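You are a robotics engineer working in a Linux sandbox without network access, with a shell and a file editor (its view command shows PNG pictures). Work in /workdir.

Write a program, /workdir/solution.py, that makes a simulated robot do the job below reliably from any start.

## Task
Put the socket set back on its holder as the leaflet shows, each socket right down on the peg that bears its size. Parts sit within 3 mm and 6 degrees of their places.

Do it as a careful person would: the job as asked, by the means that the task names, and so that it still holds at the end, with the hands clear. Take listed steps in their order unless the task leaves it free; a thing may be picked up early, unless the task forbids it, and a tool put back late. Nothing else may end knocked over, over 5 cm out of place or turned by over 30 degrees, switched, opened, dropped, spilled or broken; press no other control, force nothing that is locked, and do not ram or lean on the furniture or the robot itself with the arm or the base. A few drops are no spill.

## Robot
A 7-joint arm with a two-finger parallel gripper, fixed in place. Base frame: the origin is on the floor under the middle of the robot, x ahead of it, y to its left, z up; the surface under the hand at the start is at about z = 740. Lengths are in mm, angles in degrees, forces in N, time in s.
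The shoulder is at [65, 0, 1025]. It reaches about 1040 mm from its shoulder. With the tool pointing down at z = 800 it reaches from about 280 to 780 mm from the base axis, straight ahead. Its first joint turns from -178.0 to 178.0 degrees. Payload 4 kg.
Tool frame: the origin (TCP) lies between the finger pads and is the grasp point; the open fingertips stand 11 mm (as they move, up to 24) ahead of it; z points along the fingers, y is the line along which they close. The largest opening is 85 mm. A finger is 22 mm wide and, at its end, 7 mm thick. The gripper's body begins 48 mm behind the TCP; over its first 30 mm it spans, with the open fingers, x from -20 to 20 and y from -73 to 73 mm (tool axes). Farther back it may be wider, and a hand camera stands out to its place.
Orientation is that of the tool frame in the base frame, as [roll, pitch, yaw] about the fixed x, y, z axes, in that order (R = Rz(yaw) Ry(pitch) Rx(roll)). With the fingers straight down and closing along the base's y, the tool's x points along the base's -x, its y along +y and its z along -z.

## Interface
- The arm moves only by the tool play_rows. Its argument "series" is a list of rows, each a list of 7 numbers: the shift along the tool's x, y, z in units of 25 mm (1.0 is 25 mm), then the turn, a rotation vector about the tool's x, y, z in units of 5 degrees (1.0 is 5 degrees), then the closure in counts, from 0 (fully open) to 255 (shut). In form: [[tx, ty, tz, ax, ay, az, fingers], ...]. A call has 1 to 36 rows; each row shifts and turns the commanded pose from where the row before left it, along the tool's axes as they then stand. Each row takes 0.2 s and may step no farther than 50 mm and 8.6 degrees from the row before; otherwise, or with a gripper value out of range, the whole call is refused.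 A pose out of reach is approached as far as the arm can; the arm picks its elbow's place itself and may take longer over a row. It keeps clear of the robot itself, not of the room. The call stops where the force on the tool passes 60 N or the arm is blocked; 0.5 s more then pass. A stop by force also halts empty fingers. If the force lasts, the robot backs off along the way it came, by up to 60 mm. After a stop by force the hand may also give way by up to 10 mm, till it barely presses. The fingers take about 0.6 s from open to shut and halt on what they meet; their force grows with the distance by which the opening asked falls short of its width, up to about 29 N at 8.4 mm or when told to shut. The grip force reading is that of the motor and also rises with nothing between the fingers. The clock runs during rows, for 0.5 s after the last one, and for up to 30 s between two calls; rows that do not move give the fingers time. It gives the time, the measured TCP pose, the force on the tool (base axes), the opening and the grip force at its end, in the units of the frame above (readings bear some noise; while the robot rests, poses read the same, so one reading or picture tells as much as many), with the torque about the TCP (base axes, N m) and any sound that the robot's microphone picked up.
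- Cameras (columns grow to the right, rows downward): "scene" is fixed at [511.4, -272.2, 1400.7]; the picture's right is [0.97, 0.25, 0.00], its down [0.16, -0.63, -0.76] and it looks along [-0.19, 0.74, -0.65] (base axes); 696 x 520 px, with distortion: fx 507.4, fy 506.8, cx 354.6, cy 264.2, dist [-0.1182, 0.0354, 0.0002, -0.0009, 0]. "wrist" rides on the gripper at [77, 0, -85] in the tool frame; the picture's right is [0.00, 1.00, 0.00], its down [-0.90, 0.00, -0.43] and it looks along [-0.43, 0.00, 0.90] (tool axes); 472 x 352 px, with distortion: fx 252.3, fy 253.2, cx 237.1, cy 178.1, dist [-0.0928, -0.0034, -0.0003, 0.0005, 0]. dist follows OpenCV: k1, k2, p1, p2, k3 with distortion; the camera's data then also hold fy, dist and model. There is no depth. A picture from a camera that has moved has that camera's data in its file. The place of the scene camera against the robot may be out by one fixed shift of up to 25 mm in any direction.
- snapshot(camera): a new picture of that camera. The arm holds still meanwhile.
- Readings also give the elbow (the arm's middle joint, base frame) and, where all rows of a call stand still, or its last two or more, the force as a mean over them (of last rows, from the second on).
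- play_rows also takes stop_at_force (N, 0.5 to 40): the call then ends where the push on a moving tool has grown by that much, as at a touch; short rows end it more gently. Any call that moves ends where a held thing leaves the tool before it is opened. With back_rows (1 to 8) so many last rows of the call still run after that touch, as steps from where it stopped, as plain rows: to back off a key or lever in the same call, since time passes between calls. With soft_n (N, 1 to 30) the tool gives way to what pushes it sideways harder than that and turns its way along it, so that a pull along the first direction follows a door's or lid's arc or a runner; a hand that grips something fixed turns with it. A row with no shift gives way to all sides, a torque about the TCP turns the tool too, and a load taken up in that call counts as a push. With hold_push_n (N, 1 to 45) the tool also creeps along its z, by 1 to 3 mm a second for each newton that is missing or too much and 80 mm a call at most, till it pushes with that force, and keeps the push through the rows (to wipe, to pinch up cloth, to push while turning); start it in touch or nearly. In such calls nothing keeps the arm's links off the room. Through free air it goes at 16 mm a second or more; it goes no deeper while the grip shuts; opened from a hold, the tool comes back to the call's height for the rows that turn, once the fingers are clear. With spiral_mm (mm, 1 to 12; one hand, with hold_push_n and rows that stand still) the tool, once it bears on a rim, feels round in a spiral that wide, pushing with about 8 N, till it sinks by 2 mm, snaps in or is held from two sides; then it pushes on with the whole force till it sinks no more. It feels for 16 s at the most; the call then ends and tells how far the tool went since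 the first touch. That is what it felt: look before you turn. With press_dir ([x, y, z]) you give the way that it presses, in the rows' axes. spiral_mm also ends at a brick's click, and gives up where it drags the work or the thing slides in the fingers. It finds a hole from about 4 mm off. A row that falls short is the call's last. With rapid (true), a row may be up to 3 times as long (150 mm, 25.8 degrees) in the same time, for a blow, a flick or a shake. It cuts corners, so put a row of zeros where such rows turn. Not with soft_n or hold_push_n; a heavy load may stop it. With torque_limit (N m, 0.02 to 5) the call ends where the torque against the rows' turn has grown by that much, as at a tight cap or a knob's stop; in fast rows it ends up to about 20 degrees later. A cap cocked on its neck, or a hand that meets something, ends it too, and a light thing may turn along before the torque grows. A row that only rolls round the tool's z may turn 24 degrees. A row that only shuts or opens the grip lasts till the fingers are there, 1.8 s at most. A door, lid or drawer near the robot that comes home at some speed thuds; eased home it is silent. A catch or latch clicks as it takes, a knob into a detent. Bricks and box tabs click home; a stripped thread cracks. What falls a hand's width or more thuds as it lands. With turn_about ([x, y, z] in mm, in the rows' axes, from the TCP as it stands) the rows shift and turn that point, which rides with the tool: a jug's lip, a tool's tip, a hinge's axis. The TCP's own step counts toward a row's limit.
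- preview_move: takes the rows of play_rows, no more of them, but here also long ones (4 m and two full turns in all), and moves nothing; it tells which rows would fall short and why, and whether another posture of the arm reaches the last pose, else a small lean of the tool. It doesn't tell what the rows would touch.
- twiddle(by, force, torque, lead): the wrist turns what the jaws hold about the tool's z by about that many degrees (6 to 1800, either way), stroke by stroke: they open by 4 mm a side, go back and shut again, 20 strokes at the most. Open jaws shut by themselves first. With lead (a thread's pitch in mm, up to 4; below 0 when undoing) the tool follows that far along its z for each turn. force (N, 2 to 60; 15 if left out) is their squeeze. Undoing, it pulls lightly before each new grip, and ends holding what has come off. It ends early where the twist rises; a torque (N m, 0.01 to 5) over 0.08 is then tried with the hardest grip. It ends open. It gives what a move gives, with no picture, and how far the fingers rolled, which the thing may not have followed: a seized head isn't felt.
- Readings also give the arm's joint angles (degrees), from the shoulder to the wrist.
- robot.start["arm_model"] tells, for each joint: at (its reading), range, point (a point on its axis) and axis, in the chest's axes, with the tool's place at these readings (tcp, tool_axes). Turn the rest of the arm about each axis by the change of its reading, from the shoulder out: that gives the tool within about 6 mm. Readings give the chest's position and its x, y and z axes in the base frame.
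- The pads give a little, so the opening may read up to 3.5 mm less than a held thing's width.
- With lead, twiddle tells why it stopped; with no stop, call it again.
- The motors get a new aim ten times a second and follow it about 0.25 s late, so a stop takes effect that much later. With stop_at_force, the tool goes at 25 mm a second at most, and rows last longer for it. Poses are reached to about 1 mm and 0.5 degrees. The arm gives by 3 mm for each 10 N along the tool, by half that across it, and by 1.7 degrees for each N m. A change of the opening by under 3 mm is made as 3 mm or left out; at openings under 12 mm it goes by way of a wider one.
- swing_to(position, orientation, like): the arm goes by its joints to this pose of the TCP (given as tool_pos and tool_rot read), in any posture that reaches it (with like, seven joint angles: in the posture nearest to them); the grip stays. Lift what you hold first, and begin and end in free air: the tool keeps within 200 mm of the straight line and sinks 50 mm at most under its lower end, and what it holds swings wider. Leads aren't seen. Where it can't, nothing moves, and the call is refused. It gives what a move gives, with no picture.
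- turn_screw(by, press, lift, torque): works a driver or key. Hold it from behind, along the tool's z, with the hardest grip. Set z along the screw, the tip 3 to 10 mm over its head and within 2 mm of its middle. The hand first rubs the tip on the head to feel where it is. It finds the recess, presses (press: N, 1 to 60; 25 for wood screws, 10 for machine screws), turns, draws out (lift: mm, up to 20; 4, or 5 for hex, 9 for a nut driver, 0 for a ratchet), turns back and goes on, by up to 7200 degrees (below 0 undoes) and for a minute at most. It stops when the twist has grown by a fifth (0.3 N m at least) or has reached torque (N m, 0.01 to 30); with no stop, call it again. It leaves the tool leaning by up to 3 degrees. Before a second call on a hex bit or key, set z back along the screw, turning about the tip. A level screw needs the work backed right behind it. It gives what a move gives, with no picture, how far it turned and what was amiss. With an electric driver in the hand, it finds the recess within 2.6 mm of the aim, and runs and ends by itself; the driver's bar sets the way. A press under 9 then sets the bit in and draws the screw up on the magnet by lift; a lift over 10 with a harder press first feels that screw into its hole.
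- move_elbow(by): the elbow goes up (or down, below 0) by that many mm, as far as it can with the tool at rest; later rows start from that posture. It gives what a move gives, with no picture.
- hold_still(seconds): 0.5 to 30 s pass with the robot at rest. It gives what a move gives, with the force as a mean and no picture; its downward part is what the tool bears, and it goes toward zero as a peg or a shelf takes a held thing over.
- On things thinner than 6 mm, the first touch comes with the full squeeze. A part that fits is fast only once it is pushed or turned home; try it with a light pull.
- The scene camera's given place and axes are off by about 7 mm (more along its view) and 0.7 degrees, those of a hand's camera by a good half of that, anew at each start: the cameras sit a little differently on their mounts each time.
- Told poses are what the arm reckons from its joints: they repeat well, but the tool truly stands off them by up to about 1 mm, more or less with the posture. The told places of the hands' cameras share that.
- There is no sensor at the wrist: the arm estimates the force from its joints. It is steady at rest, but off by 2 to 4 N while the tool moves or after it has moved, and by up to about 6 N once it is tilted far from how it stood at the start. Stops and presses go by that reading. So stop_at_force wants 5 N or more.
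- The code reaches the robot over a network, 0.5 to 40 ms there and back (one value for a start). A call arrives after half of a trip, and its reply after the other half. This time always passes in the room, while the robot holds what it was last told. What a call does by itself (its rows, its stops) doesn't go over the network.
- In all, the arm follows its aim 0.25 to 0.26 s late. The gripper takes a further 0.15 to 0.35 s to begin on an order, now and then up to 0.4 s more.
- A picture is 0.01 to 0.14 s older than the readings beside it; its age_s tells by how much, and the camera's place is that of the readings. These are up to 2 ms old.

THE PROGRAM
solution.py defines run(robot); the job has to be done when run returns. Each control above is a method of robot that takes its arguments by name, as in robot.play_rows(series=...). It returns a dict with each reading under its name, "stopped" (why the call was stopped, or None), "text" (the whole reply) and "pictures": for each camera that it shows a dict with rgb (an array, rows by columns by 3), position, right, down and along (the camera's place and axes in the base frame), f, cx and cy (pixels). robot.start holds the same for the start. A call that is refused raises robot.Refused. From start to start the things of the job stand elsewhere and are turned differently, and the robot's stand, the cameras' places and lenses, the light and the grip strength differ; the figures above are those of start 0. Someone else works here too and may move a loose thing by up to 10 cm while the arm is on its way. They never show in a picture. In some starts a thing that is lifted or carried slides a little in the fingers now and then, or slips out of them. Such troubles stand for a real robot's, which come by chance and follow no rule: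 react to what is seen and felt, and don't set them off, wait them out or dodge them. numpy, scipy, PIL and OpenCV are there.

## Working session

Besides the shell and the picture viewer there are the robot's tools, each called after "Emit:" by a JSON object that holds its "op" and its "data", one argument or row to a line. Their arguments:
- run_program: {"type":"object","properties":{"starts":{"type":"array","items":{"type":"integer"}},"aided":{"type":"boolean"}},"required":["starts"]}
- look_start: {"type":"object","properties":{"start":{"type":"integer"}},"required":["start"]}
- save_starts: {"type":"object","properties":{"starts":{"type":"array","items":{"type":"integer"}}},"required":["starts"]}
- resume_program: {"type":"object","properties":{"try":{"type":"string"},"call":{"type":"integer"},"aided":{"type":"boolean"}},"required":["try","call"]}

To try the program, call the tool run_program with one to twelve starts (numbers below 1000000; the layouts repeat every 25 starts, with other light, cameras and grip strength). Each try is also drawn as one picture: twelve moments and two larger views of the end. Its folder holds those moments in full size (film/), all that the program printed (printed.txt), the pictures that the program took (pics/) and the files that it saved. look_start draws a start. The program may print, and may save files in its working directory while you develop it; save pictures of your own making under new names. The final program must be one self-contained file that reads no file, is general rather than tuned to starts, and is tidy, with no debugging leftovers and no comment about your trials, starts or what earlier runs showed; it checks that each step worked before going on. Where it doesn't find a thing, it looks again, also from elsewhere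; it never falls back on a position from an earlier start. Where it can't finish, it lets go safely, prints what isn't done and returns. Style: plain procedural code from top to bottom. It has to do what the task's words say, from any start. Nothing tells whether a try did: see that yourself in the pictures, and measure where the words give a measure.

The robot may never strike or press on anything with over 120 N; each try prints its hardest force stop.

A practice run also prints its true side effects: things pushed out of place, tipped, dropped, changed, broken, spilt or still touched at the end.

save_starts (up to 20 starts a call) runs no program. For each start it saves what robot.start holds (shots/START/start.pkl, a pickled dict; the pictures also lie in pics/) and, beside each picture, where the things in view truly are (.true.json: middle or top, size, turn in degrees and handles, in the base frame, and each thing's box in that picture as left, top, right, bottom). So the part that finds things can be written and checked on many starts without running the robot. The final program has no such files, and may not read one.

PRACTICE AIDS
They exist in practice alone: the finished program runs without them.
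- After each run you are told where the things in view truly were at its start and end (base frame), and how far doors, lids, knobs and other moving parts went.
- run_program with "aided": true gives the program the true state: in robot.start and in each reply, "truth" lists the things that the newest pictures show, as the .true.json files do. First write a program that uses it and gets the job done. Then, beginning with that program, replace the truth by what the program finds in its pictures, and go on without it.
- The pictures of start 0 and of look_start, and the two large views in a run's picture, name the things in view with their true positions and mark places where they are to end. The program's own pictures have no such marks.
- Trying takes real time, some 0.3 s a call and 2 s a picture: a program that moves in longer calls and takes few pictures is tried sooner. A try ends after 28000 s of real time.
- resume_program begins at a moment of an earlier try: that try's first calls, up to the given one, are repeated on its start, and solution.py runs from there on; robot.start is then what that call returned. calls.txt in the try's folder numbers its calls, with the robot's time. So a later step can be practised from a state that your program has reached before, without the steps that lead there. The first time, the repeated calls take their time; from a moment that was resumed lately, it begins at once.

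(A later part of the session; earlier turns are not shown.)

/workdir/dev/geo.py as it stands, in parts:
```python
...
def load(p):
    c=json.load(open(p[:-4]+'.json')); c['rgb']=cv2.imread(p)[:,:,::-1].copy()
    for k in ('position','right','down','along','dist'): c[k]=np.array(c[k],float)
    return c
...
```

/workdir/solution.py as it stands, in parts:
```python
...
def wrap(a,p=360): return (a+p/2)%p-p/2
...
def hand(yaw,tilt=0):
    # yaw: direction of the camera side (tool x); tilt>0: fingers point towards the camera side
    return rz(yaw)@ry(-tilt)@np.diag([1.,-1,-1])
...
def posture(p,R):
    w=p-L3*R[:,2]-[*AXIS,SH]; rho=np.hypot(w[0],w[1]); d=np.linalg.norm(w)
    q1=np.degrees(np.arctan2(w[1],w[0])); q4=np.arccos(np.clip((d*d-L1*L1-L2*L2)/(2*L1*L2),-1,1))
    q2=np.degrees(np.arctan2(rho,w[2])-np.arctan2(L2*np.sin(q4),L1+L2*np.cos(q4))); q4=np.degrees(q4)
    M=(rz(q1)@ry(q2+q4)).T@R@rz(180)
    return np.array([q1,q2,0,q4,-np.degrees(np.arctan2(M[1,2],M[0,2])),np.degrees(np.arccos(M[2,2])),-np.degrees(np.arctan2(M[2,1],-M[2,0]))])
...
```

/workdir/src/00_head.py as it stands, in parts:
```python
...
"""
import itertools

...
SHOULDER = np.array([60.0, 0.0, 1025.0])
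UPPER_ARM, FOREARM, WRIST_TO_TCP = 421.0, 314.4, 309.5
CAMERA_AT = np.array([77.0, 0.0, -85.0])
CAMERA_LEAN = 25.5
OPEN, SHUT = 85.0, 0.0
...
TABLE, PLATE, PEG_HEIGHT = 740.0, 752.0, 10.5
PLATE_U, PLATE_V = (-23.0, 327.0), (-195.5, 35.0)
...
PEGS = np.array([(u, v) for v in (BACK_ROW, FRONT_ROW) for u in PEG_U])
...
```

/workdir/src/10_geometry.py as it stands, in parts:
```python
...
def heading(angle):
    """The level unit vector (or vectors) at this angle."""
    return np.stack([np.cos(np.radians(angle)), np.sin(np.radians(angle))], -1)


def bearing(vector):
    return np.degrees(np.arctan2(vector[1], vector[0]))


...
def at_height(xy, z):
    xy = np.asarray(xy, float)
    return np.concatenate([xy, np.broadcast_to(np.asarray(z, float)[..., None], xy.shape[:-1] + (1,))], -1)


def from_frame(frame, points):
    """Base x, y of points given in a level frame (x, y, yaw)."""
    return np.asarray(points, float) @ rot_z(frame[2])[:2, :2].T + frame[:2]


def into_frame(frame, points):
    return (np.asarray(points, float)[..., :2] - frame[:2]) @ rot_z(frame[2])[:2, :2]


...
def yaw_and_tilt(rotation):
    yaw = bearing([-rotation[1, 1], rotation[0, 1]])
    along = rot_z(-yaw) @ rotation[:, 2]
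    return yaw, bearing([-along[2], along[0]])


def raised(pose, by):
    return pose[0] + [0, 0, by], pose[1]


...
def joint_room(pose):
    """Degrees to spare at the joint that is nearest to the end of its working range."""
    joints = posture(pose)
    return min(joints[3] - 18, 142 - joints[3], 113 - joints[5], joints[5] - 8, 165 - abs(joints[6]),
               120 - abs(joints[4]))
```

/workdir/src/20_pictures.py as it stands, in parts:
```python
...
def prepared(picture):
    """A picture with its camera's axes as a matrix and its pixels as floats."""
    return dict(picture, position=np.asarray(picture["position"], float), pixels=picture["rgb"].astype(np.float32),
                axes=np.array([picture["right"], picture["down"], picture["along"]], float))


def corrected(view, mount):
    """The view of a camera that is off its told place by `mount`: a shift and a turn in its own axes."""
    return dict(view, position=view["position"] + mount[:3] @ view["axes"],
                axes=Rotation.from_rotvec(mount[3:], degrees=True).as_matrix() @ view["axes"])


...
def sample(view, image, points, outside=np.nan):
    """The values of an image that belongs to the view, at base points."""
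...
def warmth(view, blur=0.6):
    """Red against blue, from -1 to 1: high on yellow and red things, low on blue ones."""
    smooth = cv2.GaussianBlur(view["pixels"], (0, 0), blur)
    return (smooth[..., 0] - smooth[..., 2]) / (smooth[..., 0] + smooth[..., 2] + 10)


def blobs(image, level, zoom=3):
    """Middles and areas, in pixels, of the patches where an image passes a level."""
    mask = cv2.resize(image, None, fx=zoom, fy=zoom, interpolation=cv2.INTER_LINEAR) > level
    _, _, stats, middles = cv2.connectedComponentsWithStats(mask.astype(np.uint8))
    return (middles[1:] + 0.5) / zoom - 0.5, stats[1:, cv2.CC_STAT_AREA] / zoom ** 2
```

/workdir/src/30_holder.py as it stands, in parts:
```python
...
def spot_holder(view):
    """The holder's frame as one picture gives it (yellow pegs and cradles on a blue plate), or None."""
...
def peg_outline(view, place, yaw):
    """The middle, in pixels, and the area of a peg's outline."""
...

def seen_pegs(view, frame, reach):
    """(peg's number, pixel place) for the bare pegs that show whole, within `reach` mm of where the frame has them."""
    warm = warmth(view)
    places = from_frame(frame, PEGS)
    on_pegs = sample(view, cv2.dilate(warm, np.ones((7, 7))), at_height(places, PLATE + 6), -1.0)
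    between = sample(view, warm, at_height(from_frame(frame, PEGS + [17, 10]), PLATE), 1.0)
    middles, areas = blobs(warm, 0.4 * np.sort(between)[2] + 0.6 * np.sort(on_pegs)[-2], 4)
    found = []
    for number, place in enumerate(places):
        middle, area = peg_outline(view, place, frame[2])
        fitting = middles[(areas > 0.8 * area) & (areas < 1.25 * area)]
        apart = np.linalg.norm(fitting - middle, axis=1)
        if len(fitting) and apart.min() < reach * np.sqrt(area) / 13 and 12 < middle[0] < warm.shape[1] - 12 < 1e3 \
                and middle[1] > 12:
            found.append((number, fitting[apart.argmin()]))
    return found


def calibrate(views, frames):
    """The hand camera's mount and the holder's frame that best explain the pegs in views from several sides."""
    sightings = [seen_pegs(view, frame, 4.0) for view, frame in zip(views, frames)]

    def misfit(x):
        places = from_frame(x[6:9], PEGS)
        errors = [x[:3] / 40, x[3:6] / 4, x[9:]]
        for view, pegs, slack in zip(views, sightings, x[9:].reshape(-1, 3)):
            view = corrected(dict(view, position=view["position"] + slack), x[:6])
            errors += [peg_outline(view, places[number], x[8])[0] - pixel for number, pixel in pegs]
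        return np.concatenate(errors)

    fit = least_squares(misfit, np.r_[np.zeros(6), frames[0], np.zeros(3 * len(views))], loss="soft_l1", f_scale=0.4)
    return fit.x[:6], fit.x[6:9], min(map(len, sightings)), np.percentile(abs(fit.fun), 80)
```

View /tmp/v.png

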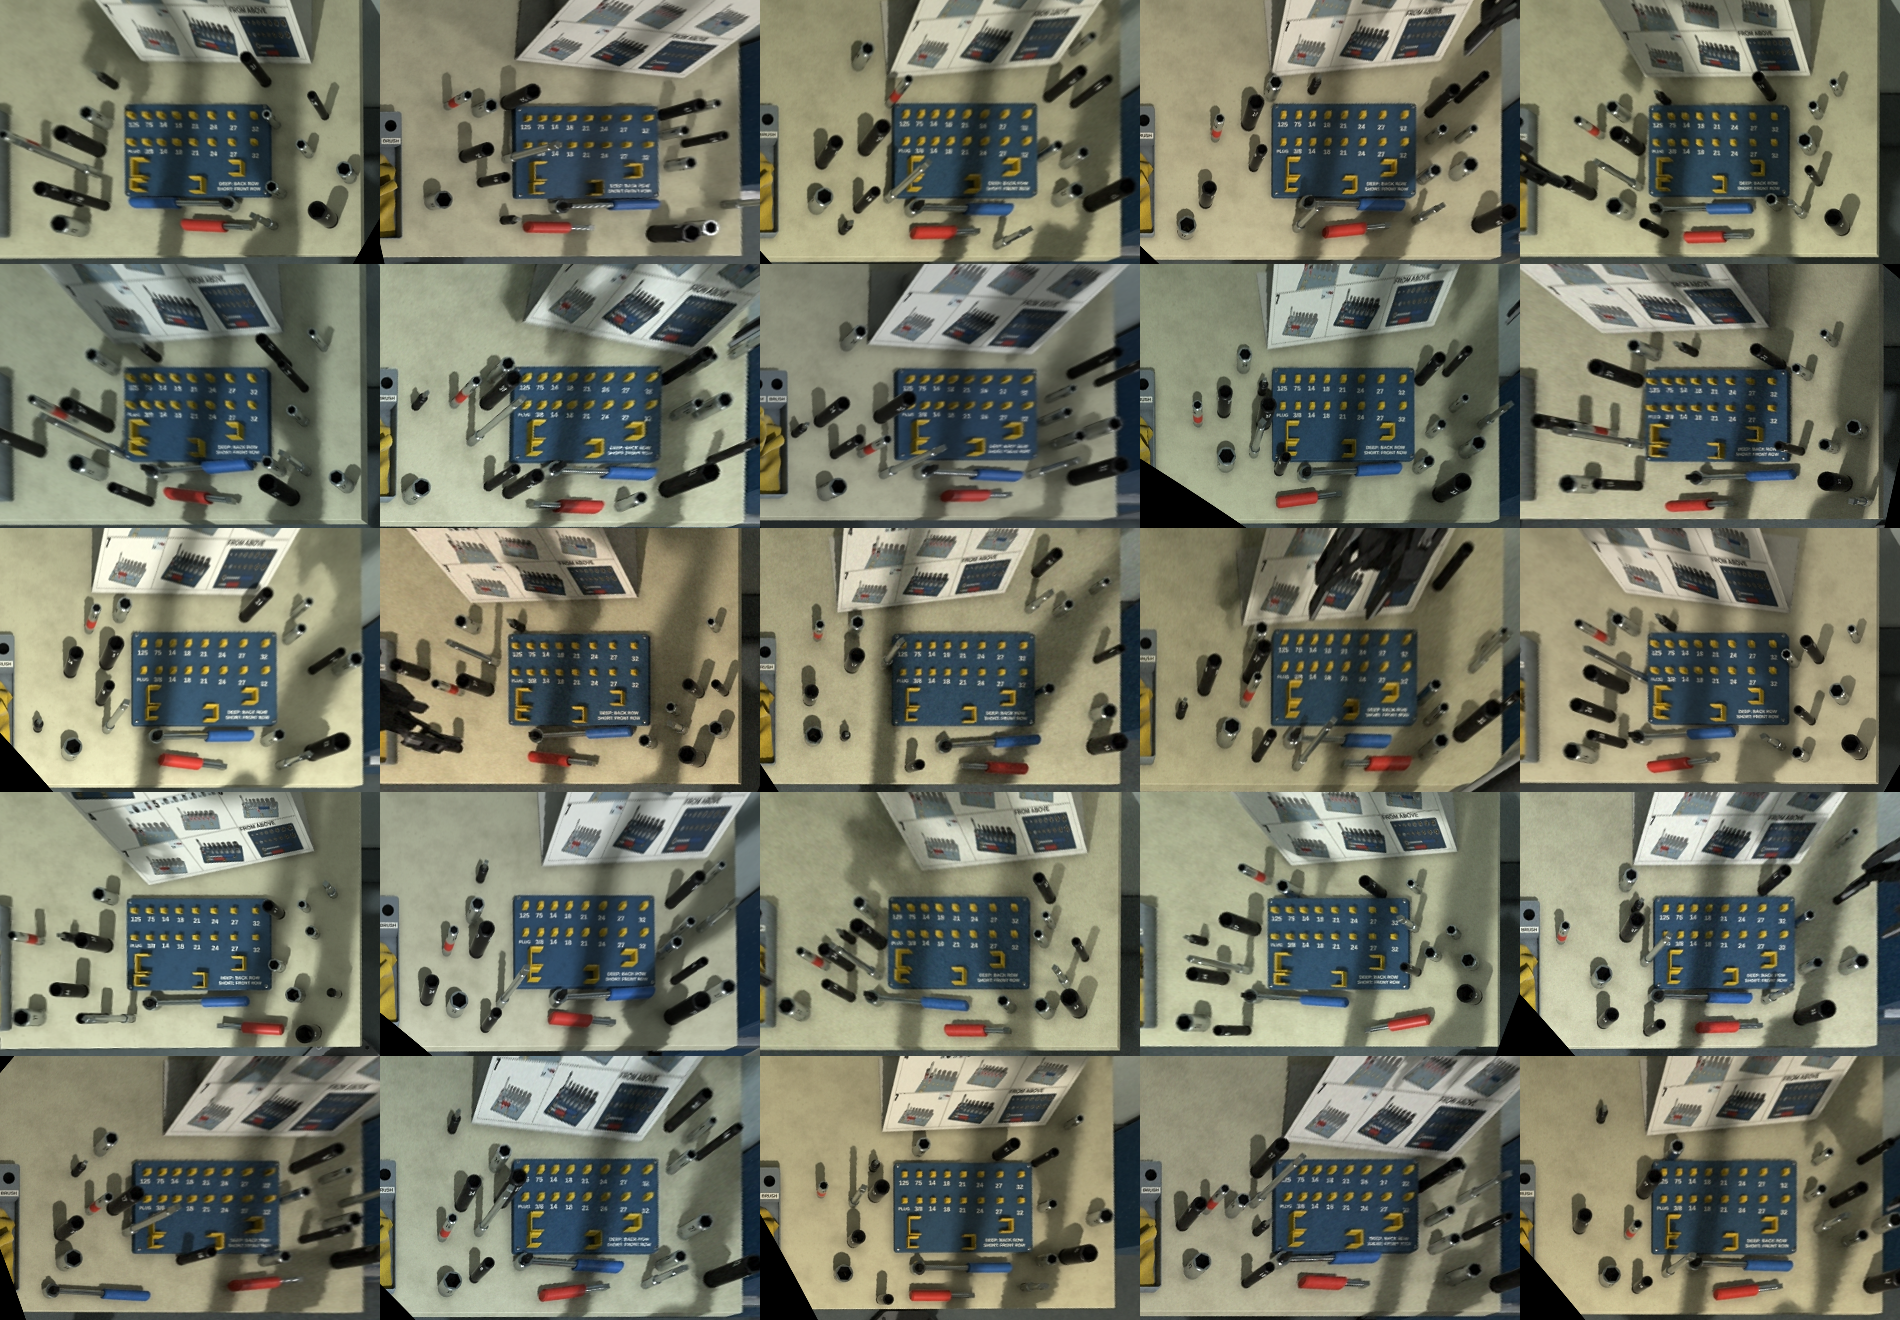

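```bash
cd /workdir; cat > src/40_room.py <<'E'


# ---------------------------------------------------------------- room for the hand

def tip_ahead(opening):
    """How far the fingertips stand ahead of the TCP."""
    return np.sqrt(57.5 ** 2 - (opening / 2 - 5.5) ** 2) - 33


@functools.cache
def hand_points(opening):
    """Points on the outside of the hand, in the tool frame."""
    tip, face = tip_ahead(opening), opening / 2
    boxes = [  # one half of the hand: x from, x to, y from, y to, z from, z to, spacing
        (-11, 11, face, face + 7.5, tip - 38, tip, 3.7),
        (-9, 9, face + 7, face + 12.5, tip - 38, tip - 6, 4.5),
        (-17.5, 17.5, face, face + 18, tip - 60, tip - 36, 6),
        (-14, 14, face + 18, face + 31, tip - 66, tip - 42, 6),
        (-18, 18, 10, 55 + 0.22 * opening, -100, tip - 60, 9),
        (-20, 20, 0, 45, -100, -48, 10),
        (-38, 38, 0, 38, -310, -100, 15),
        (-58, -30, 0, 25, -126, -86, 10),
        (35, 102, 0, 17, -130, -95, 10),
        (58, 102, 0, 17, -118, -70, 9),
        (0, 82, 0, 48, -174, -143, 14)]
    points = []
    for *limits, spacing in boxes:
        low, high = np.array(limits[::2], float), np.array(limits[1::2], float)
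        steps = [np.linspace(a, b, 1 + int(np.ceil((b - a) / spacing))) for a, b in zip(low, high)]
        grid = np.stack(np.meshgrid(*steps), -1).reshape(-1, 3)
        points.append(grid[((grid == low) | (grid == high)).any(1)])
    points = np.concatenate(points)
    return np.concatenate([points, points * [1, -1, 1]]).astype(np.float32)


def posts(job, without=None):
    """All that stands on the bench, as upright round posts: rows of x, y, radius and top."""
    rows = [(*xy, 9, PLATE + PEG_HEIGHT) for xy in from_frame(job["holder"], PEGS)]
    rows += [(*xy, 4, PLATE + 20) for xy in from_frame(job["holder"], CRADLE_WALLS)]
    for name, place in job["places"].items():
        if name != without:
            rows += [(*from_frame(place["frame"], [along, 0]), radius, place["foot"] + height)
                     for along, radius, height in outline(name, place["lying"])]
    return np.array(rows, np.float32)


def clearance(job, points, obstacles):
    """The least distance from base points to the posts, the bench, the plate and the leaflet."""
    x, y, z = points.T
    middle = points.mean(0)[:2]
    span = np.hypot(x - middle[0], y - middle[1]).max()
    near = obstacles[(np.linalg.norm(obstacles[:, :2] - middle, axis=1) < span + 60) & (obstacles[:, 3] > z.min() - 40)]
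    u, v = into_frame(job["holder"], points).T
    gaps = [z - TABLE, np.max([z - PLATE, PLATE_U[0] - u, u - PLATE_U[1], PLATE_V[0] - v, v - PLATE_V[1]], 0)]
    if len(near):
        low = points[z < near[:, 3].max() + 40]
        beside = np.hypot(low[:, :1] - near[:, 0], low[:, 1:2] - near[:, 1]) - near[:, 2]
        above = low[:, 2:] - near[:, 3]
        gaps.append(np.where((beside > 0) & (above > 0), np.hypot(beside, above), np.maximum(beside, above)))
    frame, half_width = job["leaflet"]
    u, v = into_frame(frame, points).T
    in_front = heading(LEAFLET_LEAN) @ [-v, z - TABLE]
    gaps.append(np.max([in_front, z - LEAFLET_TOP, abs(u) - half_width], 0) - 5)
    return min(40.0, *(gap.min() for gap in gaps))


def placed(points, pose):
    return points @ pose[1].T.astype(np.float32) + pose[0].astype(np.float32)


def ceiling(job):
    """The level above which the hand is clear of the loose things, wherever somebody may have put them."""
    waiting = [PARTS[name]["height"] for name in PARTS if name not in job["done"] and name != job["held"]]
    return TABLE + max(waiting + [45]) + 14
E
cat > src/50_motion.py <<'E'


# ---------------------------------------------------------------- moving

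def tool_pose(job):
    reading = job["reading"]
    return (np.array(reading["tool_pos"], float),
            Rotation.from_euler("xyz", reading["tool_rot"], degrees=True).as_matrix())


def difference(start, end):
    """The shift and the turn from one pose to another, in the first one's axes."""
    return start[1].T @ (end[0] - start[0]), Rotation.from_matrix(start[1].T @ end[1]).as_rotvec(degrees=True)


def between(start, end, share):
    shift, turn = difference(start, end)
    return start[0] + start[1] @ shift * share, start[1] @ Rotation.from_rotvec(turn * share, degrees=True).as_matrix()


def line(start, end, step=40.0):
    """The poses of a straight move, a row apart, without the first."""
    shift, turn = difference(start, end)
    count = int(np.ceil(max(np.linalg.norm(shift) / step, np.linalg.norm(turn) / 7.5, 1e-6)))
    return [between(start, end, (i + 1) / count) for i in range(count)]


def follow(job, poses, opening=None, **options):
    """Plays rows through the poses. Tells whether the hand came to the last one without a stop."""
    if opening is not None:
        job["opening"] = opening
    closure = float(np.clip(round((OPEN - job["opening"]) * 255 / OPEN), 0, 255))
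    rows = [[*map(float, shift / 25), *map(float, turn / 5), closure]
            for shift, turn in map(difference, [job["aim"]] + poses, poses)]
    for first in range(0, len(rows), 36):
        job["reading"] = job["robot"].play_rows(series=rows[first:first + 36], **options)
        aim = poses[:first + 36][-1]
        shift, turn = difference(aim, tool_pose(job))
        if job["reading"]["stopped"] or np.linalg.norm(shift) > 12 or np.linalg.norm(turn) > 4:
            job["aim"] = tool_pose(job)
            return False
        job["aim"] = aim
    if "hold_push_n" in options:
        job["aim"] = tool_pose(job)
    elif np.linalg.norm(job["reading"]["ft_force"]) < 6:
        job["aim"] = between(job["aim"], tool_pose(job), 0.25)
    return True


def move(job, pose, opening=None, step=40.0, **options):
    return follow(job, line(job["aim"], pose, step), opening, **options)


def set_fingers(job, opening):
    """Opens or shuts the hand where it is and gives the opening that it then reads."""
    follow(job, [job["aim"]], opening)
    return job["reading"]["opening"]


def within_reach(pose):
    """The pose, drawn towards the robot or pushed away from it as far as the elbow needs."""
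    wrist = pose[0] - WRIST_TO_TCP * pose[1][:, 2] - SHOULDER
    radius = np.hypot(*wrist[:2])
    allowed = np.clip(radius, *np.sqrt(np.maximum(np.array([268.0, 724.0]) ** 2 - wrist[2] ** 2, 150 ** 2)))
    return pose[0] + at_height(wrist[:2], 0) * (allowed / radius - 1), pose[1]


def polar(pose):
    """Radius, bearing and height about the robot, with the hand's yaw from that bearing and its tilt."""
    out = pose[0][:2] - SHOULDER[:2]
    yaw, tilt = yaw_and_tilt(pose[1])
    roll = posture(pose)[6]
    return np.array([np.hypot(*out), bearing(out), pose[0][2], roll + wrap(yaw - bearing(out) - roll), tilt])


def sweep(start, end):
    """The poses of a move round the robot that never rolls the wrist through its stop, without the first."""
    a, b = polar(start), polar(end)
    d = b - a
    length = np.linalg.norm([d[0], np.radians(d[1]) * max(a[0], b[0]), d[2]])
    count = int(np.ceil(max(length / 38, np.hypot(d[1] + d[3], d[4]) / 7, 1e-6)))
    poses = [start]
    for radius, turn, z, yaw, tilt in np.linspace(a, b, count + 1)[1:-1]:
        poses += line(poses[-1], within_reach((at_height(SHOULDER[:2] + radius * heading(turn), z),
                                               hand(turn + yaw, tilt))), 46)
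    return poses[1:] + line(poses[-1], end, 46)


def travel(job, goal, opening=None):
    """Goes straight up as far as needed, across above all things and straight down to a pose in free air."""
    opening = job["opening"] if opening is None else opening
    points = hand_points(round(max(job["reading"]["opening"], opening) / 5) * 5)[::2]
    if job["held"]:
        points = np.concatenate([points, job["load"]])
    obstacles, start, floor = posts(job, job["held"]), job["aim"], ceiling(job)
    best, best_room = None, -np.inf
    for level in np.arange(min(start[0][2], goal[0][2]), 1130, 25):
        up, down = (within_reach(raised(pose, level - pose[0][2])) if level > pose[0][2] else pose
                    for pose in (start, goal))
        across = sweep(up, down)
        room = min(min(clearance(job, spots, obstacles), spots[:, 2].min() - floor + 14)
                   for spots in (placed(points, pose) for pose in [up] + across))
        if room > best_room + 1:
            best, best_room = (up, across, down), room
        if room > 13:
            break
    up, across, down = best
    poses = across
    if up is not start:
        poses = line(start, up) + [up] + poses
    if down is not goal:
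        poses = poses + [down] + line(down, goal)
    return follow(job, poses, opening)


def straighten_arm(job):
    """Brings the elbow up, high over the bench, when the arm stands twisted."""
    joints = job["reading"]["joint angles"]
    if abs(joints[2]) < 55 and joints[1] > -20:
        return
    position, rotation = job["aim"]
    move(job, within_reach((at_height(position[:2], max(position[2], 1090)), rotation)))
    turn = bearing(position[:2] - SHOULDER[:2])
    goal = at_height(SHOULDER[:2] + 400 * heading(turn), 1100), hand(turn + np.clip(polar(job["aim"])[3], -100, 100), 0)
    job["reading"] = job["robot"].swing_to(
        position=goal[0].tolist(), orientation=Rotation.from_matrix(goal[1]).as_euler("xyz", degrees=True).tolist(),
        like=posture(goal).tolist())
    job["aim"] = tool_pose(job)


def snapshot(job, camera="wrist"):
    view = prepared(job["robot"].snapshot(camera=camera)["pictures"][camera])
    return corrected(view, job["mount"]) if camera == "wrist" else view


def look_at(job, target, distance, lean=0.0, yaw=None):
    """Takes a picture of a point from this far, the line of sight leaning by `lean` and coming from near `yaw`."""
    obstacles, points = posts(job), hand_points(OPEN)[::2]
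    outwards, now = bearing(target[:2] - SHOULDER[:2]), polar(job["aim"])
    best, best_cost = None, np.inf
    for turn, tilt in itertools.product(range(-150, 151, 15), range(-10, 46, 5)):
        off_axis = lean - CAMERA_LEAN + tilt
        if not -21 <= off_axis <= 13:
            continue
        rotation = hand(outwards + turn, tilt)
        eye = target + distance * at_height(heading(lean)[1] * heading(outwards + turn), heading(lean)[0])
        wanted = eye - rotation @ CAMERA_AT
        cost = abs(off_axis) / 6 + (abs(turn - now[3]) / 25 if yaw is None else abs(wrap(outwards + turn - yaw)) / 2)
        if cost >= best_cost:
            continue
        rise = max(0.0, ceiling(job) - placed(points, (wanted, rotation))[:, 2].min())
        for extra in (0, 20, 40, 70, 100):
            pose = within_reach((wanted + (eye - target) / (eye - target)[2] * (rise + extra), rotation))
            if joint_room(pose) > 0 and clearance(job, placed(points, pose), obstacles) > 14:
                cost += (rise + extra) / 4 + np.linalg.norm(np.cross(pose[0] - wanted, eye - target)) / distance / 1.5
                if cost < best_cost:
                    best, best_cost = pose, cost
                break
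    if best is not None:
        travel(job, best, OPEN)
    return snapshot(job)
E
cat >> src/00_head.py <<'E'
CRADLE_WALLS = np.array([(u, v) for ends, sides in (((8, 38), (-109, -153)), ((240, 270), (-115, -147)),
                                                     ((6, 32), (-161, -186)), ((140, 171), (-157, -190)))
                         for u in np.linspace(*ends, 5) for v in sides])

# The leaflet leans back from its lower edge.
LEAFLET_LEAN, LEAFLET_TOP, LEAFLET_WIDTH = 30.0, 1005.0, 420.0

# The upright parts, in the leaflet's order: kind, peg, diameter, height and the width of the hexagon or square on top.
SIZES = ((14, 22), (18, 26), (21, 30), (24, 34), (27, 38), (32, 44))
PARTS = {name: dict(zip(("kind", "peg", "width", "height", "drive"), figures)) for name, *figures in (
    ("75 mm extension", "extension", 1, 23, 75, 12.5),
    ("125 mm extension", "extension", 0, 23, 125, 12.5),
    *((f"deep {size} socket", "deep", 2 + i, width, 66, size) for i, (size, width) in enumerate(SIZES)),
    ("adaptor", "adaptor", 9, 23, 40, 9.5),
    ("plug socket", "plug", 8, 23, 64, 16),
    *((f"short {size} socket", "short", 10 + i, width, 38, size) for i, (size, width) in enumerate(SIZES)))}
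E
sed -i 's/^import itertools/import functools\nimport itertools/' src/00_head.py
cat > dev/common.py <<'E'
WORDS={'fourteen':14,'eighteen':18,'twenty-one':21,'twenty-four':24,'twenty-seven':27,'thirty-two':32}
def my_name(n):
    w=n.split()
    if w[0] in('deep','short'): return f'{w[0]} {WORDS[w[1]]} socket'
    return {'tall socket extension':'125 mm extension','low socket extension':'75 mm extension','spark plug socket':'plug socket','drive adaptor':'adaptor','blue ratchet':'ratchet','red spinner':'spinner'}.get(n,n)
E
cat > dev/collect.py <<'E'
import pickle
def outline(name,lying): return [(0,PARTS[name]['width']/2,PARTS[name]['height'])]
def run(robot):
    job=dict(robot=robot,reading=robot.start,opening=OPEN,mount=np.zeros(6),places={},done=set(),held=None)
    job['aim']=tool_pose(job)
    T={my_name(t['name']):t for t in robot.start['truth']}
    job['holder']=H=spot_holder(prepared(robot.start['pictures']['scene']))
    job['leaflet']=(np.r_[from_frame(H,[150,70]),H[2]],300)
    straighten_arm(job)
    def raw(v): return {k:x for k,x in v.items() if k!='pixels'}
    def survey(u,v,d,lean,turn):
        p=from_frame(job['holder'],[u,v]); w=look_at(job,at_height(p,TABLE),d,lean,bearing(p-SHOULDER[:2])+turn)
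        return w
    cal=[]
    side=np.sign(polar(job['aim'])[3])
    for turn,lean,d in ((120,20,300),(45,25,330),(-45,0,300),(-120,20,300)):
        cal.append(survey(150,-50,d,lean,turn*side))
    fr=[spot_holder(v) for v in cal]
    job['mount'],job['holder'],n,e=calibrate([v for v,f in zip(cal,fr) if f is not None],[f for f in fr if f is not None])
    print(job['mount'].round(2),job['holder'].round(2),n,round(e,2),[f is not None for f in fr])
    views=[corrected(v,job['mount']) for v in cal]
    for u,v,turn in ((-170,-110,-100),(-170,-110,0),(-170,-110,100),(150,-250,100),(450,-90,100),(450,-90,0),(450,-90,-100)):
        views.append(survey(u,v,390,15,turn*side))
    close={}
    for n,t in T.items():
        job['places'][n]=dict(frame=np.r_[t['centre'][:2],0],foot=TABLE,lying=False)
    job['done']={'125 mm extension'}
    for n,t in sorted(T.items(),key=lambda a:-into_frame(job['holder'],a[1]['centre'])[0]):
        if n not in PARTS: continue
        p=at_height(t['centre'][:2],t['foot_top_z'][1])
        close[n]=[raw(look_at(job,p,130))]
        if PARTS[n]['kind'] in('extension','adaptor'): close[n].append(raw(look_at(job,p,130,35)))
        if job['reading']['stopped'] or abs(job['reading']['joint angles'][2])>50: print(n,job['reading']['stopped'],job['reading']['joint angles'])
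    pickle.dump(dict(T=T,views=[raw(v) for v in views],close=close,holder=job['holder'],mount=job['mount'],scene=robot.start['pictures']['scene']),open('data.pkl','wb'))
E
cat src/*.py dev/common.py dev/collect.py > solution.py
```

```text
(no output)
```

Emit:
{"op": "run_program", "data": {
  "starts": [21],
  "aided": true
}}

```text
start 21: the program ran to its end; ended at 86 s after 60 calls; force stops 0; side effects: none; picture: runs/009_start21/film.png
truly, at the start (base frame, mm): deep fourteen socket middle [655.0, 387.0, 773.0], turned 125.0 degrees; short fourteen socket middle [677.0, 431.0, 759.0], turned -138.0 degrees; deep eighteen socket middle [50.0, 567.0, 773.0], turned 4.0 degrees; short eighteen socket middle [585.0, 411.0, 759.0], turned 66.0 degrees; deep twenty-one socket middle [658.0, 489.0, 773.0], turned 163.0 degrees; short twenty-one socket middle [398.0, 262.0, 759.0], turned -30.0 degrees; deep twenty-four socket middle [155.0, 717.0, 773.0], turned -44.0 degrees; short twenty-four socket middle [284.0, 725.0, 759.0], turned 149.0 degrees; deep twenty-seven socket middle [233.0, 655.0, 773.0], turned 93.0 degrees; short twenty-seven socket middle [497.0, 278.0, 759.0], turned 138.0 degrees; deep thirty-two socket middle [463.0, 148.0, 773.0], turned -160.0 degrees; short thirty-two socket middle [-17.0, 598.0, 759.0], turned -173.0 degrees; tall socket extension middle [138.0, 639.0, 803.0], turned -69.0 degrees; low socket extension middle [337.0, 255.0, 778.0], turned 50.0 degrees; spark plug socket middle [65.0, 694.0, 772.0], turned 166.0 degrees; drive adaptor middle [272.0, 866.0, 760.0], turned -98.0 degrees
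truly, at the end (base frame, mm): deep eighteen socket middle [50.0, 567.0, 773.0], turned 4.0 degrees; short twenty-one socket middle [398.0, 262.0, 759.0], turned -30.0 degrees; deep twenty-four socket middle [155.0, 717.0, 773.0], turned -44.0 degrees; short twenty-four socket middle [284.0, 725.0, 759.0], turned 149.0 degrees; deep twenty-seven socket middle [233.0, 655.0, 773.0], turned 93.0 degrees; short twenty-seven socket middle [497.0, 278.0, 759.0], turned 138.0 degrees; deep thirty-two socket middle [463.0, 148.0, 773.0], turned -160.0 degrees; short thirty-two socket middle [-17.0, 598.0, 759.0], turned -173.0 degrees; tall socket extension middle [138.0, 639.0, 803.0], turned -69.0 degrees; low socket extension middle [337.0, 255.0, 778.0], turned 50.0 degrees; spark plug socket middle [65.0, 694.0, 772.0], turned 166.0 degrees; blue ratchet middle [226.0, 429.0, 758.0], turned -49.0 degrees; red spinner middle [190.0, 372.0, 753.0], turned 142.0 degrees; duster middle [-117.0, 841.0, 757.0], its own corners [[-263.0, 827.0, 752.0], [-117.0, 689.0, 745.0], [-2.0, 801.0, 745.0], [-135.0, 986.0, 745.0]], 34% lying open; caddy middle [-92.0, 870.0, 753.0], turned -45.0 degrees; tool oil dropper middle [-310.0, 904.0, 794.0], turned -45.0 degrees
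[ 0.88  0.89  0.55 -0.03 -0.24 -0.  ] [311.4  665.25 -45.05] 1 0.25 [True, True, True, True]
deep 32 socket None [75.3, 59.8, 78.3, 100.1, -51.4, 71.2, -69.8]
deep 14 socket None [57.7, 71.9, 65.3, 38.2, -50.7, 85.6, -66.0]
short 14 socket None [55.5, 67.2, 56.0, 46.0, -49.3, 79.2, -13.7]
short 27 socket None [77.4, 45.6, 62.4, 107.1, -49.3, 53.4, 9.2]
short 18 socket None [69.1, 58.6, 57.9, 73.3, -48.6, 68.6, -3.6]
deep 21 socket None [59.2, 65.9, 54.2, 49.3, -48.7, 72.1, 3.8]
short 21 socket None [84.4, 33.7, 60.1, 125.4, -46.3, 40.8, 29.7]
75 mm extension None [74.4, 36.6, 50.9, 111.2, -35.0, 60.1, 7.7]
deep 27 socket None [104.7, 61.0, 51.9, 61.2, -38.0, 69.1, -46.3]
```

```bash
cd /workdir; ls runs/009*
```

```text
calls.txt
data.pkl
film
film.png
pics
printed.txt
solution.py
```

```bash
cd /workdir; cat > dev/lib.py <<'E'
import sys,time,pickle,json,glob
for f in sorted(glob.glob('src/*.py')): exec(compile(open(f).read(),f,'exec'))
exec(open('dev/common.py').read())
np.set_printoptions(suppress=True,linewidth=200,precision=2)
def unraw(v): return dict(v,pixels=v['rgb'].astype(np.float32))
def data(run):
    d=pickle.load(open(glob.glob(f'runs/{run:03d}_*/data.pkl')[0],'rb'))
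    d['views']=[unraw(v) for v in d['views']]; d['close']={k:[unraw(v) for v in x] for k,x in d['close'].items()}; return d
def tile(ims,n,path='/tmp/v.png'):
    ims=[np.clip(np.nan_to_num(i),0,255).astype(np.uint8) for i in ims]; ims=[np.dstack([i]*3) if i.ndim==2 else i for i in ims]
    ims=ims+[ims[0]*0]*(-len(ims)%n)
    cv2.imwrite(path,np.vstack([np.hstack(ims[i:i+n]) for i in range(0,len(ims),n)])[:,:,::-1])
def gam(a,g=.6): return 255*(np.clip(np.nan_to_num(a),0,255)/255.)**g
def top_patch(v,xy,z,half=26,k=4,yaw=0):
    g=np.arange(-half,half,1/k); U,V=np.meshgrid(g,-g); return sample(v,v['pixels'],at_height(from_frame(np.r_[xy,yaw],np.dstack([U,V])),z),0)
E
cat > /tmp/a.py <<'E'
exec(open('dev/lib.py').read())
d=data(9); tile([v['rgb'] for v in d['views']],4)
print([len(seen_pegs(v,d['holder'],4)) for v in d['views']])
ims=[gam(top_patch(c[0],d['T'][n]['centre'][:2],d['T'][n]['foot_top_z'][1],yaw=d['T'][n]['yaw'],k=4.5),.45) for n,c in sorted(d['close'].items())]
tile(ims,8,'/tmp/w.png')
E
python3 /tmp/a.py
```

```text
[13, 1, 15, 16, 1, 3, 0, 11, 4, 5, 2]
```

View /tmp/v.png

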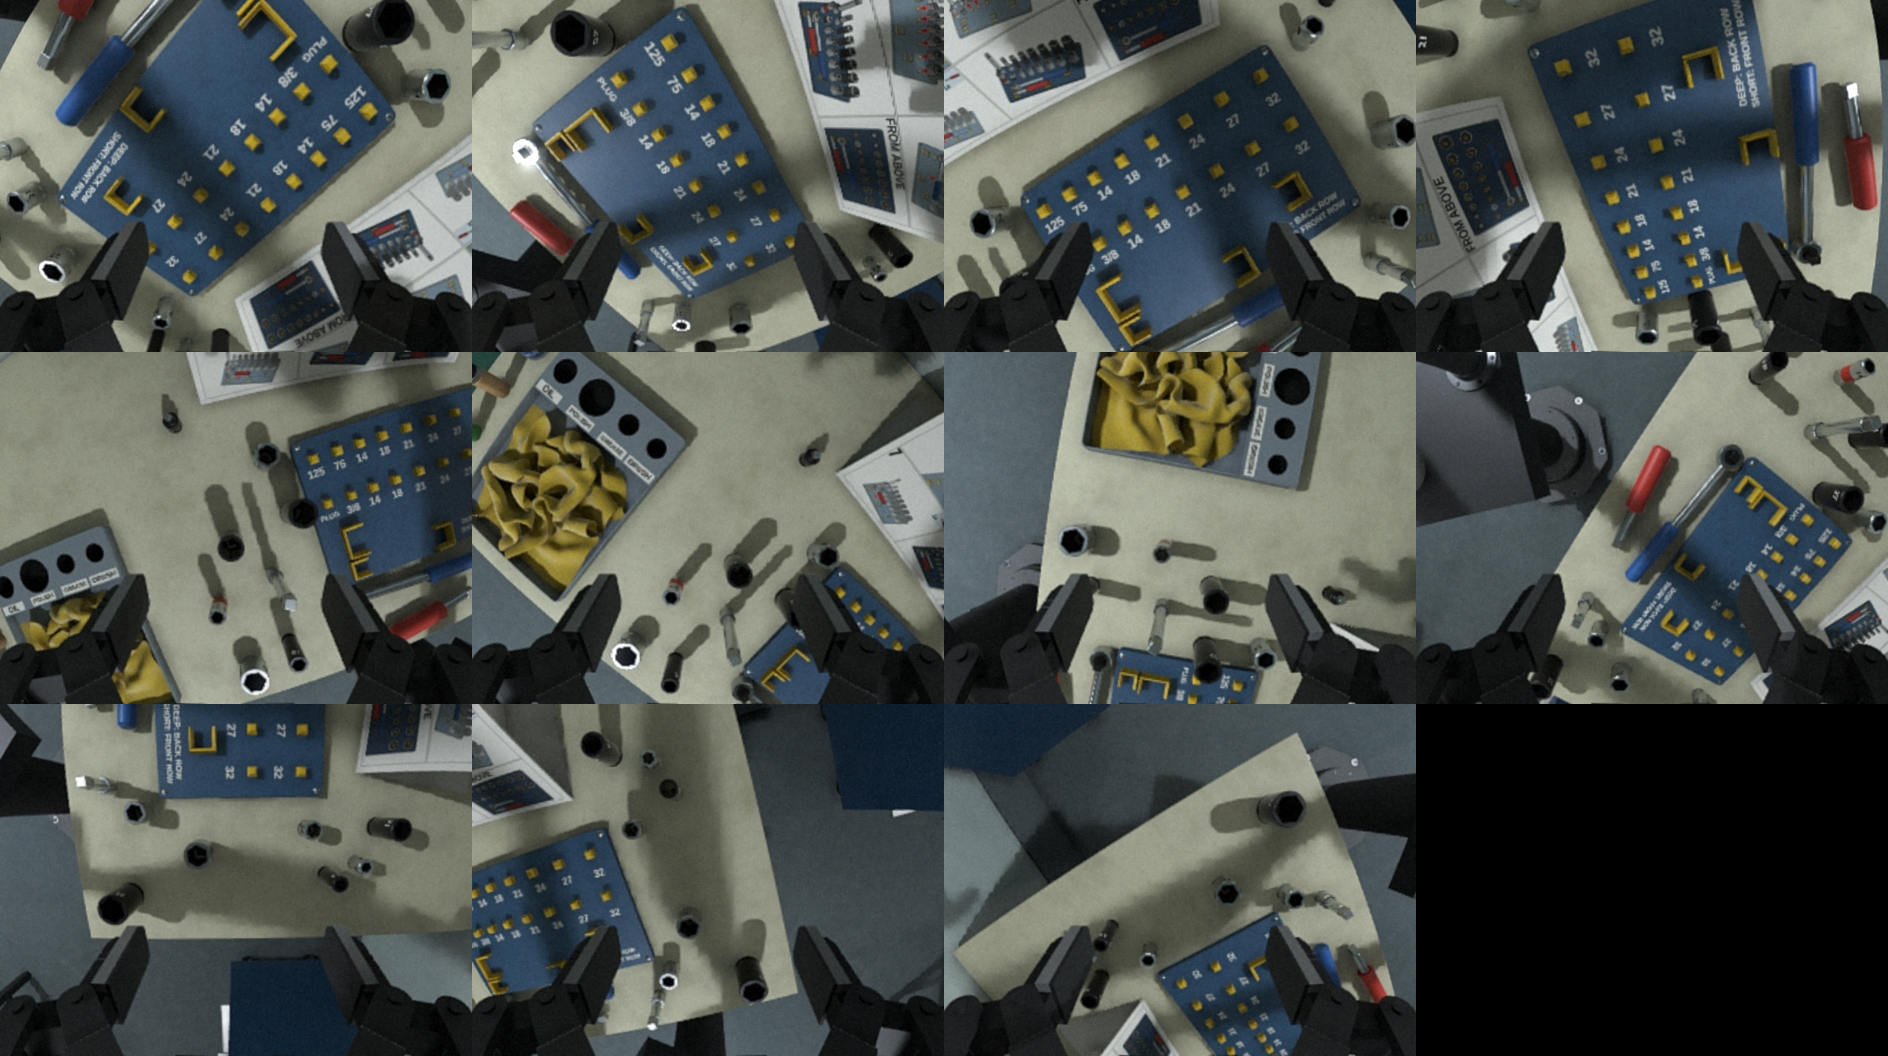

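View /tmp/w.png

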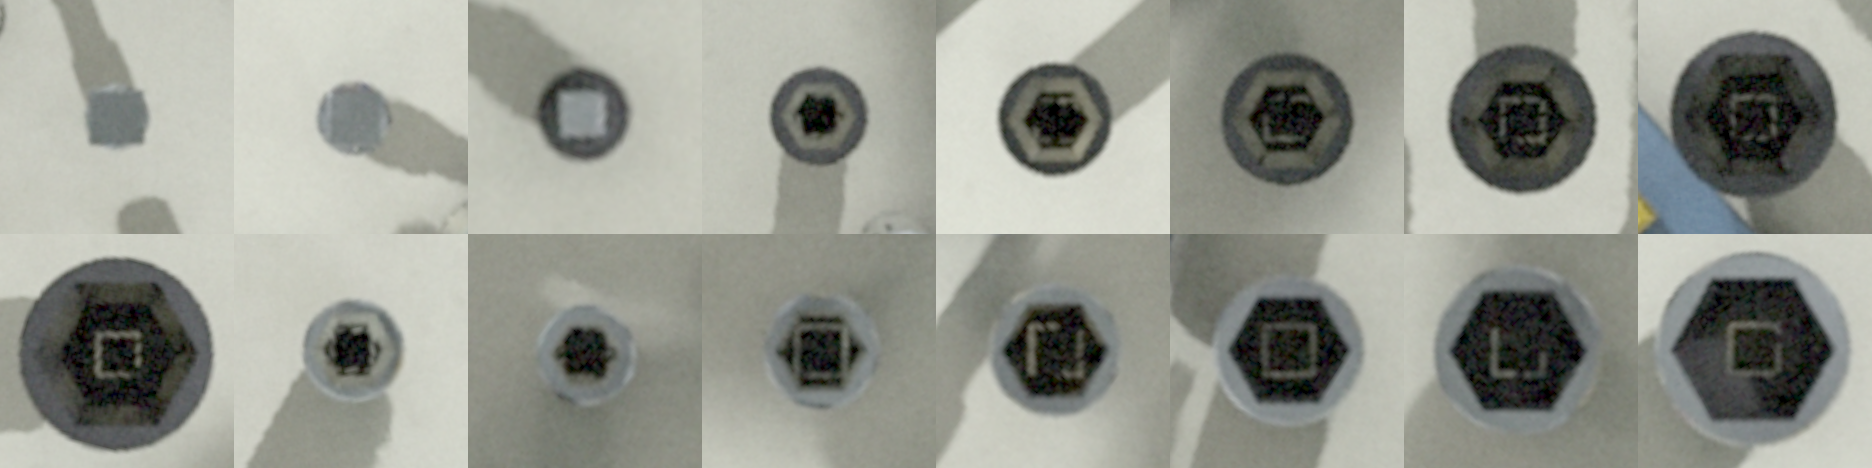

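```bash
cd /workdir; python3 - <<'E'
s=open('src/30_holder.py').read()
a=s.index('def seen_pegs'); b=s.index('def calibrate')
s=s[:a]+'''def seen_pegs(view, frame, reach):
    """(peg's number, pixel place) for the bare pegs that show whole, within `reach` mm of where the frame has them."""
    warm = warmth(view)
    places = from_frame(frame, PEGS)
    on_pegs = sample(view, warm, at_height(places, PLATE + 6), 0.0)
    beside = sample(view, warm, at_height(from_frame(frame, PEGS + [17, 10]), PLATE), 0.0)
    if not (on_pegs > 0.3).any() or not (beside < -0.1).any():
        return []
    middles, areas = blobs(warm, 0.45 * np.median(beside[beside < -0.1]) + 0.55 * np.median(on_pegs[on_pegs > 0.3]), 4)
    found = []
    for number, place in enumerate(places):
        middle, area = peg_outline(view, place, frame[2])
        fitting = middles[(areas > 0.75 * area) & (areas < 1.25 * area)]
        apart = np.linalg.norm(fitting - middle, axis=1)
        inside = np.all((middle > np.sqrt(area)) & (middle < np.array(warm.shape[::-1]) - np.sqrt(area)))
        if inside and len(fitting) and apart.min() < reach * np.sqrt(area) / 13:
            found.append((number, fitting[apart.argmin()]))
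    return found


'''+s[b:]
open('src/30_holder.py','w').write(s)
s=open('src/50_motion.py').read()
s=s.replace('''    return follow(job, poses, opening)


def straighten''','''    arrived = follow(job, poses, opening)
    if arrived and abs(job["reading"]["joint angles"][2]) > 35:
        print('elbow',job["reading"]["joint angles"],job["reading"]["elbow"],job["reading"]["t"])
        job["reading"] = job["robot"].move_elbow(by=250)
        print('   ->',job["reading"]["joint angles"],job["reading"]["elbow"],job["reading"]["t"],np.round(difference(job["aim"],tool_pose(job)),1).tolist())
    return arrived


def straighten''')
open('src/50_motion.py','w').write(s)
s=open('dev/collect.py').read()
s=s.replace("((-170,-110,-100),(-170,-110,0),(-170,-110,100),(150,-250,100),(450,-90,100),(450,-90,0),(450,-90,-100))","((-150,-150,-100),(-150,-20,-10),(-150,-150,100),(150,-250,100),(430,-150,100),(430,-50,0),(430,-150,-100))").replace("survey(u,v,390,15,","survey(u,v,370,10,")
open('dev/collect.py','w').write(s)
E
cat > /tmp/a.py <<'E'
exec(open('dev/lib.py').read())
d=data(9)
print([len(seen_pegs(v,d['holder'],4)) for v in d['views']])
print(calibrate(d['views'][:4],[d['holder']]*4))
E
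python3 /tmp/a.py; cat src/*.py dev/common.py dev/collect.py > solution.py
```

```text
[15, 16, 15, 16, 13, 5, 2, 13, 4, 11, 10]
(array([-0.11,  0.45, -0.12, -0.08, -0.02,  0.32]), array([310.59, 664.82, -44.73]), 15, np.float64(0.24774703989513117))
```

Emit:
{"op": "run_program", "data": {
  "starts": [22],
  "aided": true
}}

```text
start 22: the program ran to its end; ended at 85 s after 64 calls; force stops 0; side effects: none; picture: runs/010_start22/film.png
truly, at the start (base frame, mm): deep fourteen socket middle [625.0, -94.0, 773.0], turned -73.0 degrees; short fourteen socket middle [721.0, -179.0, 759.0], turned 9.0 degrees; deep eighteen socket middle [274.0, 307.0, 773.0], turned -89.0 degrees; short eighteen socket middle [509.0, -110.0, 759.0], turned 128.0 degrees; deep twenty-one socket middle [645.0, 3.0, 773.0], turned -19.0 degrees; short twenty-one socket middle [372.0, -106.0, 759.0], turned 53.0 degrees; deep twenty-four socket middle [424.0, 377.0, 773.0], turned 91.0 degrees; short twenty-four socket middle [657.0, 209.0, 759.0], turned 157.0 degrees; deep twenty-seven socket middle [542.0, 321.0, 773.0], turned -29.0 degrees; short twenty-seven socket middle [479.0, -243.0, 759.0], turned -137.0 degrees; deep thirty-two socket middle [383.0, -174.0, 773.0], turned -83.0 degrees; short thirty-two socket middle [339.0, 407.0, 759.0], turned -152.0 degrees; tall socket extension middle [521.0, 378.0, 803.0], turned -109.0 degrees; low socket extension middle [304.0, -63.0, 778.0], turned -108.0 degrees; spark plug socket middle [546.0, 460.0, 772.0], turned -72.0 degrees; drive adaptor middle [613.0, 326.0, 760.0], turned -132.0 degrees
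truly, at the end (base frame, mm): short fourteen socket middle [721.0, -179.0, 759.0], turned 9.0 degrees; deep eighteen socket middle [274.0, 307.0, 773.0], turned -89.0 degrees; short twenty-one socket middle [372.0, -106.0, 759.0], turned 53.0 degrees; deep twenty-four socket middle [424.0, 377.0, 773.0], turned 91.0 degrees; deep twenty-seven socket middle [542.0, 321.0, 773.0], turned -29.0 degrees; deep thirty-two socket middle [383.0, -174.0, 773.0], turned -83.0 degrees; short thirty-two socket middle [339.0, 407.0, 759.0], turned -152.0 degrees; tall socket extension middle [521.0, 378.0, 803.0], turned -109.0 degrees; low socket extension middle [304.0, -63.0, 778.0], turned -108.0 degrees; spark plug socket middle [546.0, 460.0, 772.0], turned -72.0 degrees; blue ratchet middle [354.0, 107.0, 758.0], turned -90.0 degrees; red spinner middle [284.0, 155.0, 753.0], turned 90.0 degrees; caddy middle [450.0, 680.0, 753.0], turned -90.0 degrees; duster middle [412.0, 678.0, 757.0], its own corners [[299.0, 771.0, 752.0], [304.0, 570.0, 745.0], [465.0, 568.0, 745.0], [502.0, 792.0, 745.0]], 34% lying open; leaflet middle [809.0, 97.0, 873.0], turned -88.0 degrees
elbow [-33.8, 24.6, -38.6, 111.6, -10.6, 35.3, 65.9] [199.2, -100.9, 1408.8] 9.0
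   -> [-29.1, 23.0, -31.9, 111.8, -16.4, 36.0, 71.2] [198.0, -84.1, 1413.2] 10.1 [[-0.3, -0.3, -0.6], [-0.1, 0.2, 0.2]]
elbow [-10.3, 33.5, -38.3, 91.1, 17.0, 64.2, 102.3] [284.0, -47.1, 1377.9] 13.0
   -> [5.9, 28.7, -12.0, 91.8, 1.3, 62.3, 116.2] [259.9, 15.0, 1394.0] 14.6 [[0.5, -0.4, -0.1], [-0.1, 0.1, 0.0]]
[-3.63  0.    5.38  0.   -0.17 -0.74] [591.85 250.38 -90.62] 15 0.3 [True, True, True, True]
elbow [70.8, 42.2, 39.8, 60.9, -10.8, 86.1, -96.5] [161.1, 268.1, 1334.1] 26.9
   -> [61.2, 39.5, 18.2, 60.3, 2.9, 85.5, -105.5] [195.2, 233.0, 1348.0] 28.4 [[0.6, -0.2, 0.2], [-0.0, -0.2, -0.1]]
elbow [14.0, 24.4, 45.3, 92.4, -2.5, 73.3, -100.4] [235.0, 35.9, 1406.0] 33.6
   -> [7.6, 22.6, 35.1, 92.2, 1.8, 73.1, -105.1] [224.0, 15.0, 1412.0] 34.8 [[0.3, 0.4, 0.7], [-0.2, 0.1, 0.0]]
```

```bash
cd /workdir; python3 - <<'E'
s=open('src/50_motion.py').read()
import re
s=re.sub(r"        print\('.*\n","",s)
s=s.replace('[2]) > 35','[2]) > 45')
open('src/50_motion.py','w').write(s)
E
cat src/*.py dev/common.py dev/collect.py > solution.py
```

```text
(no output)
```

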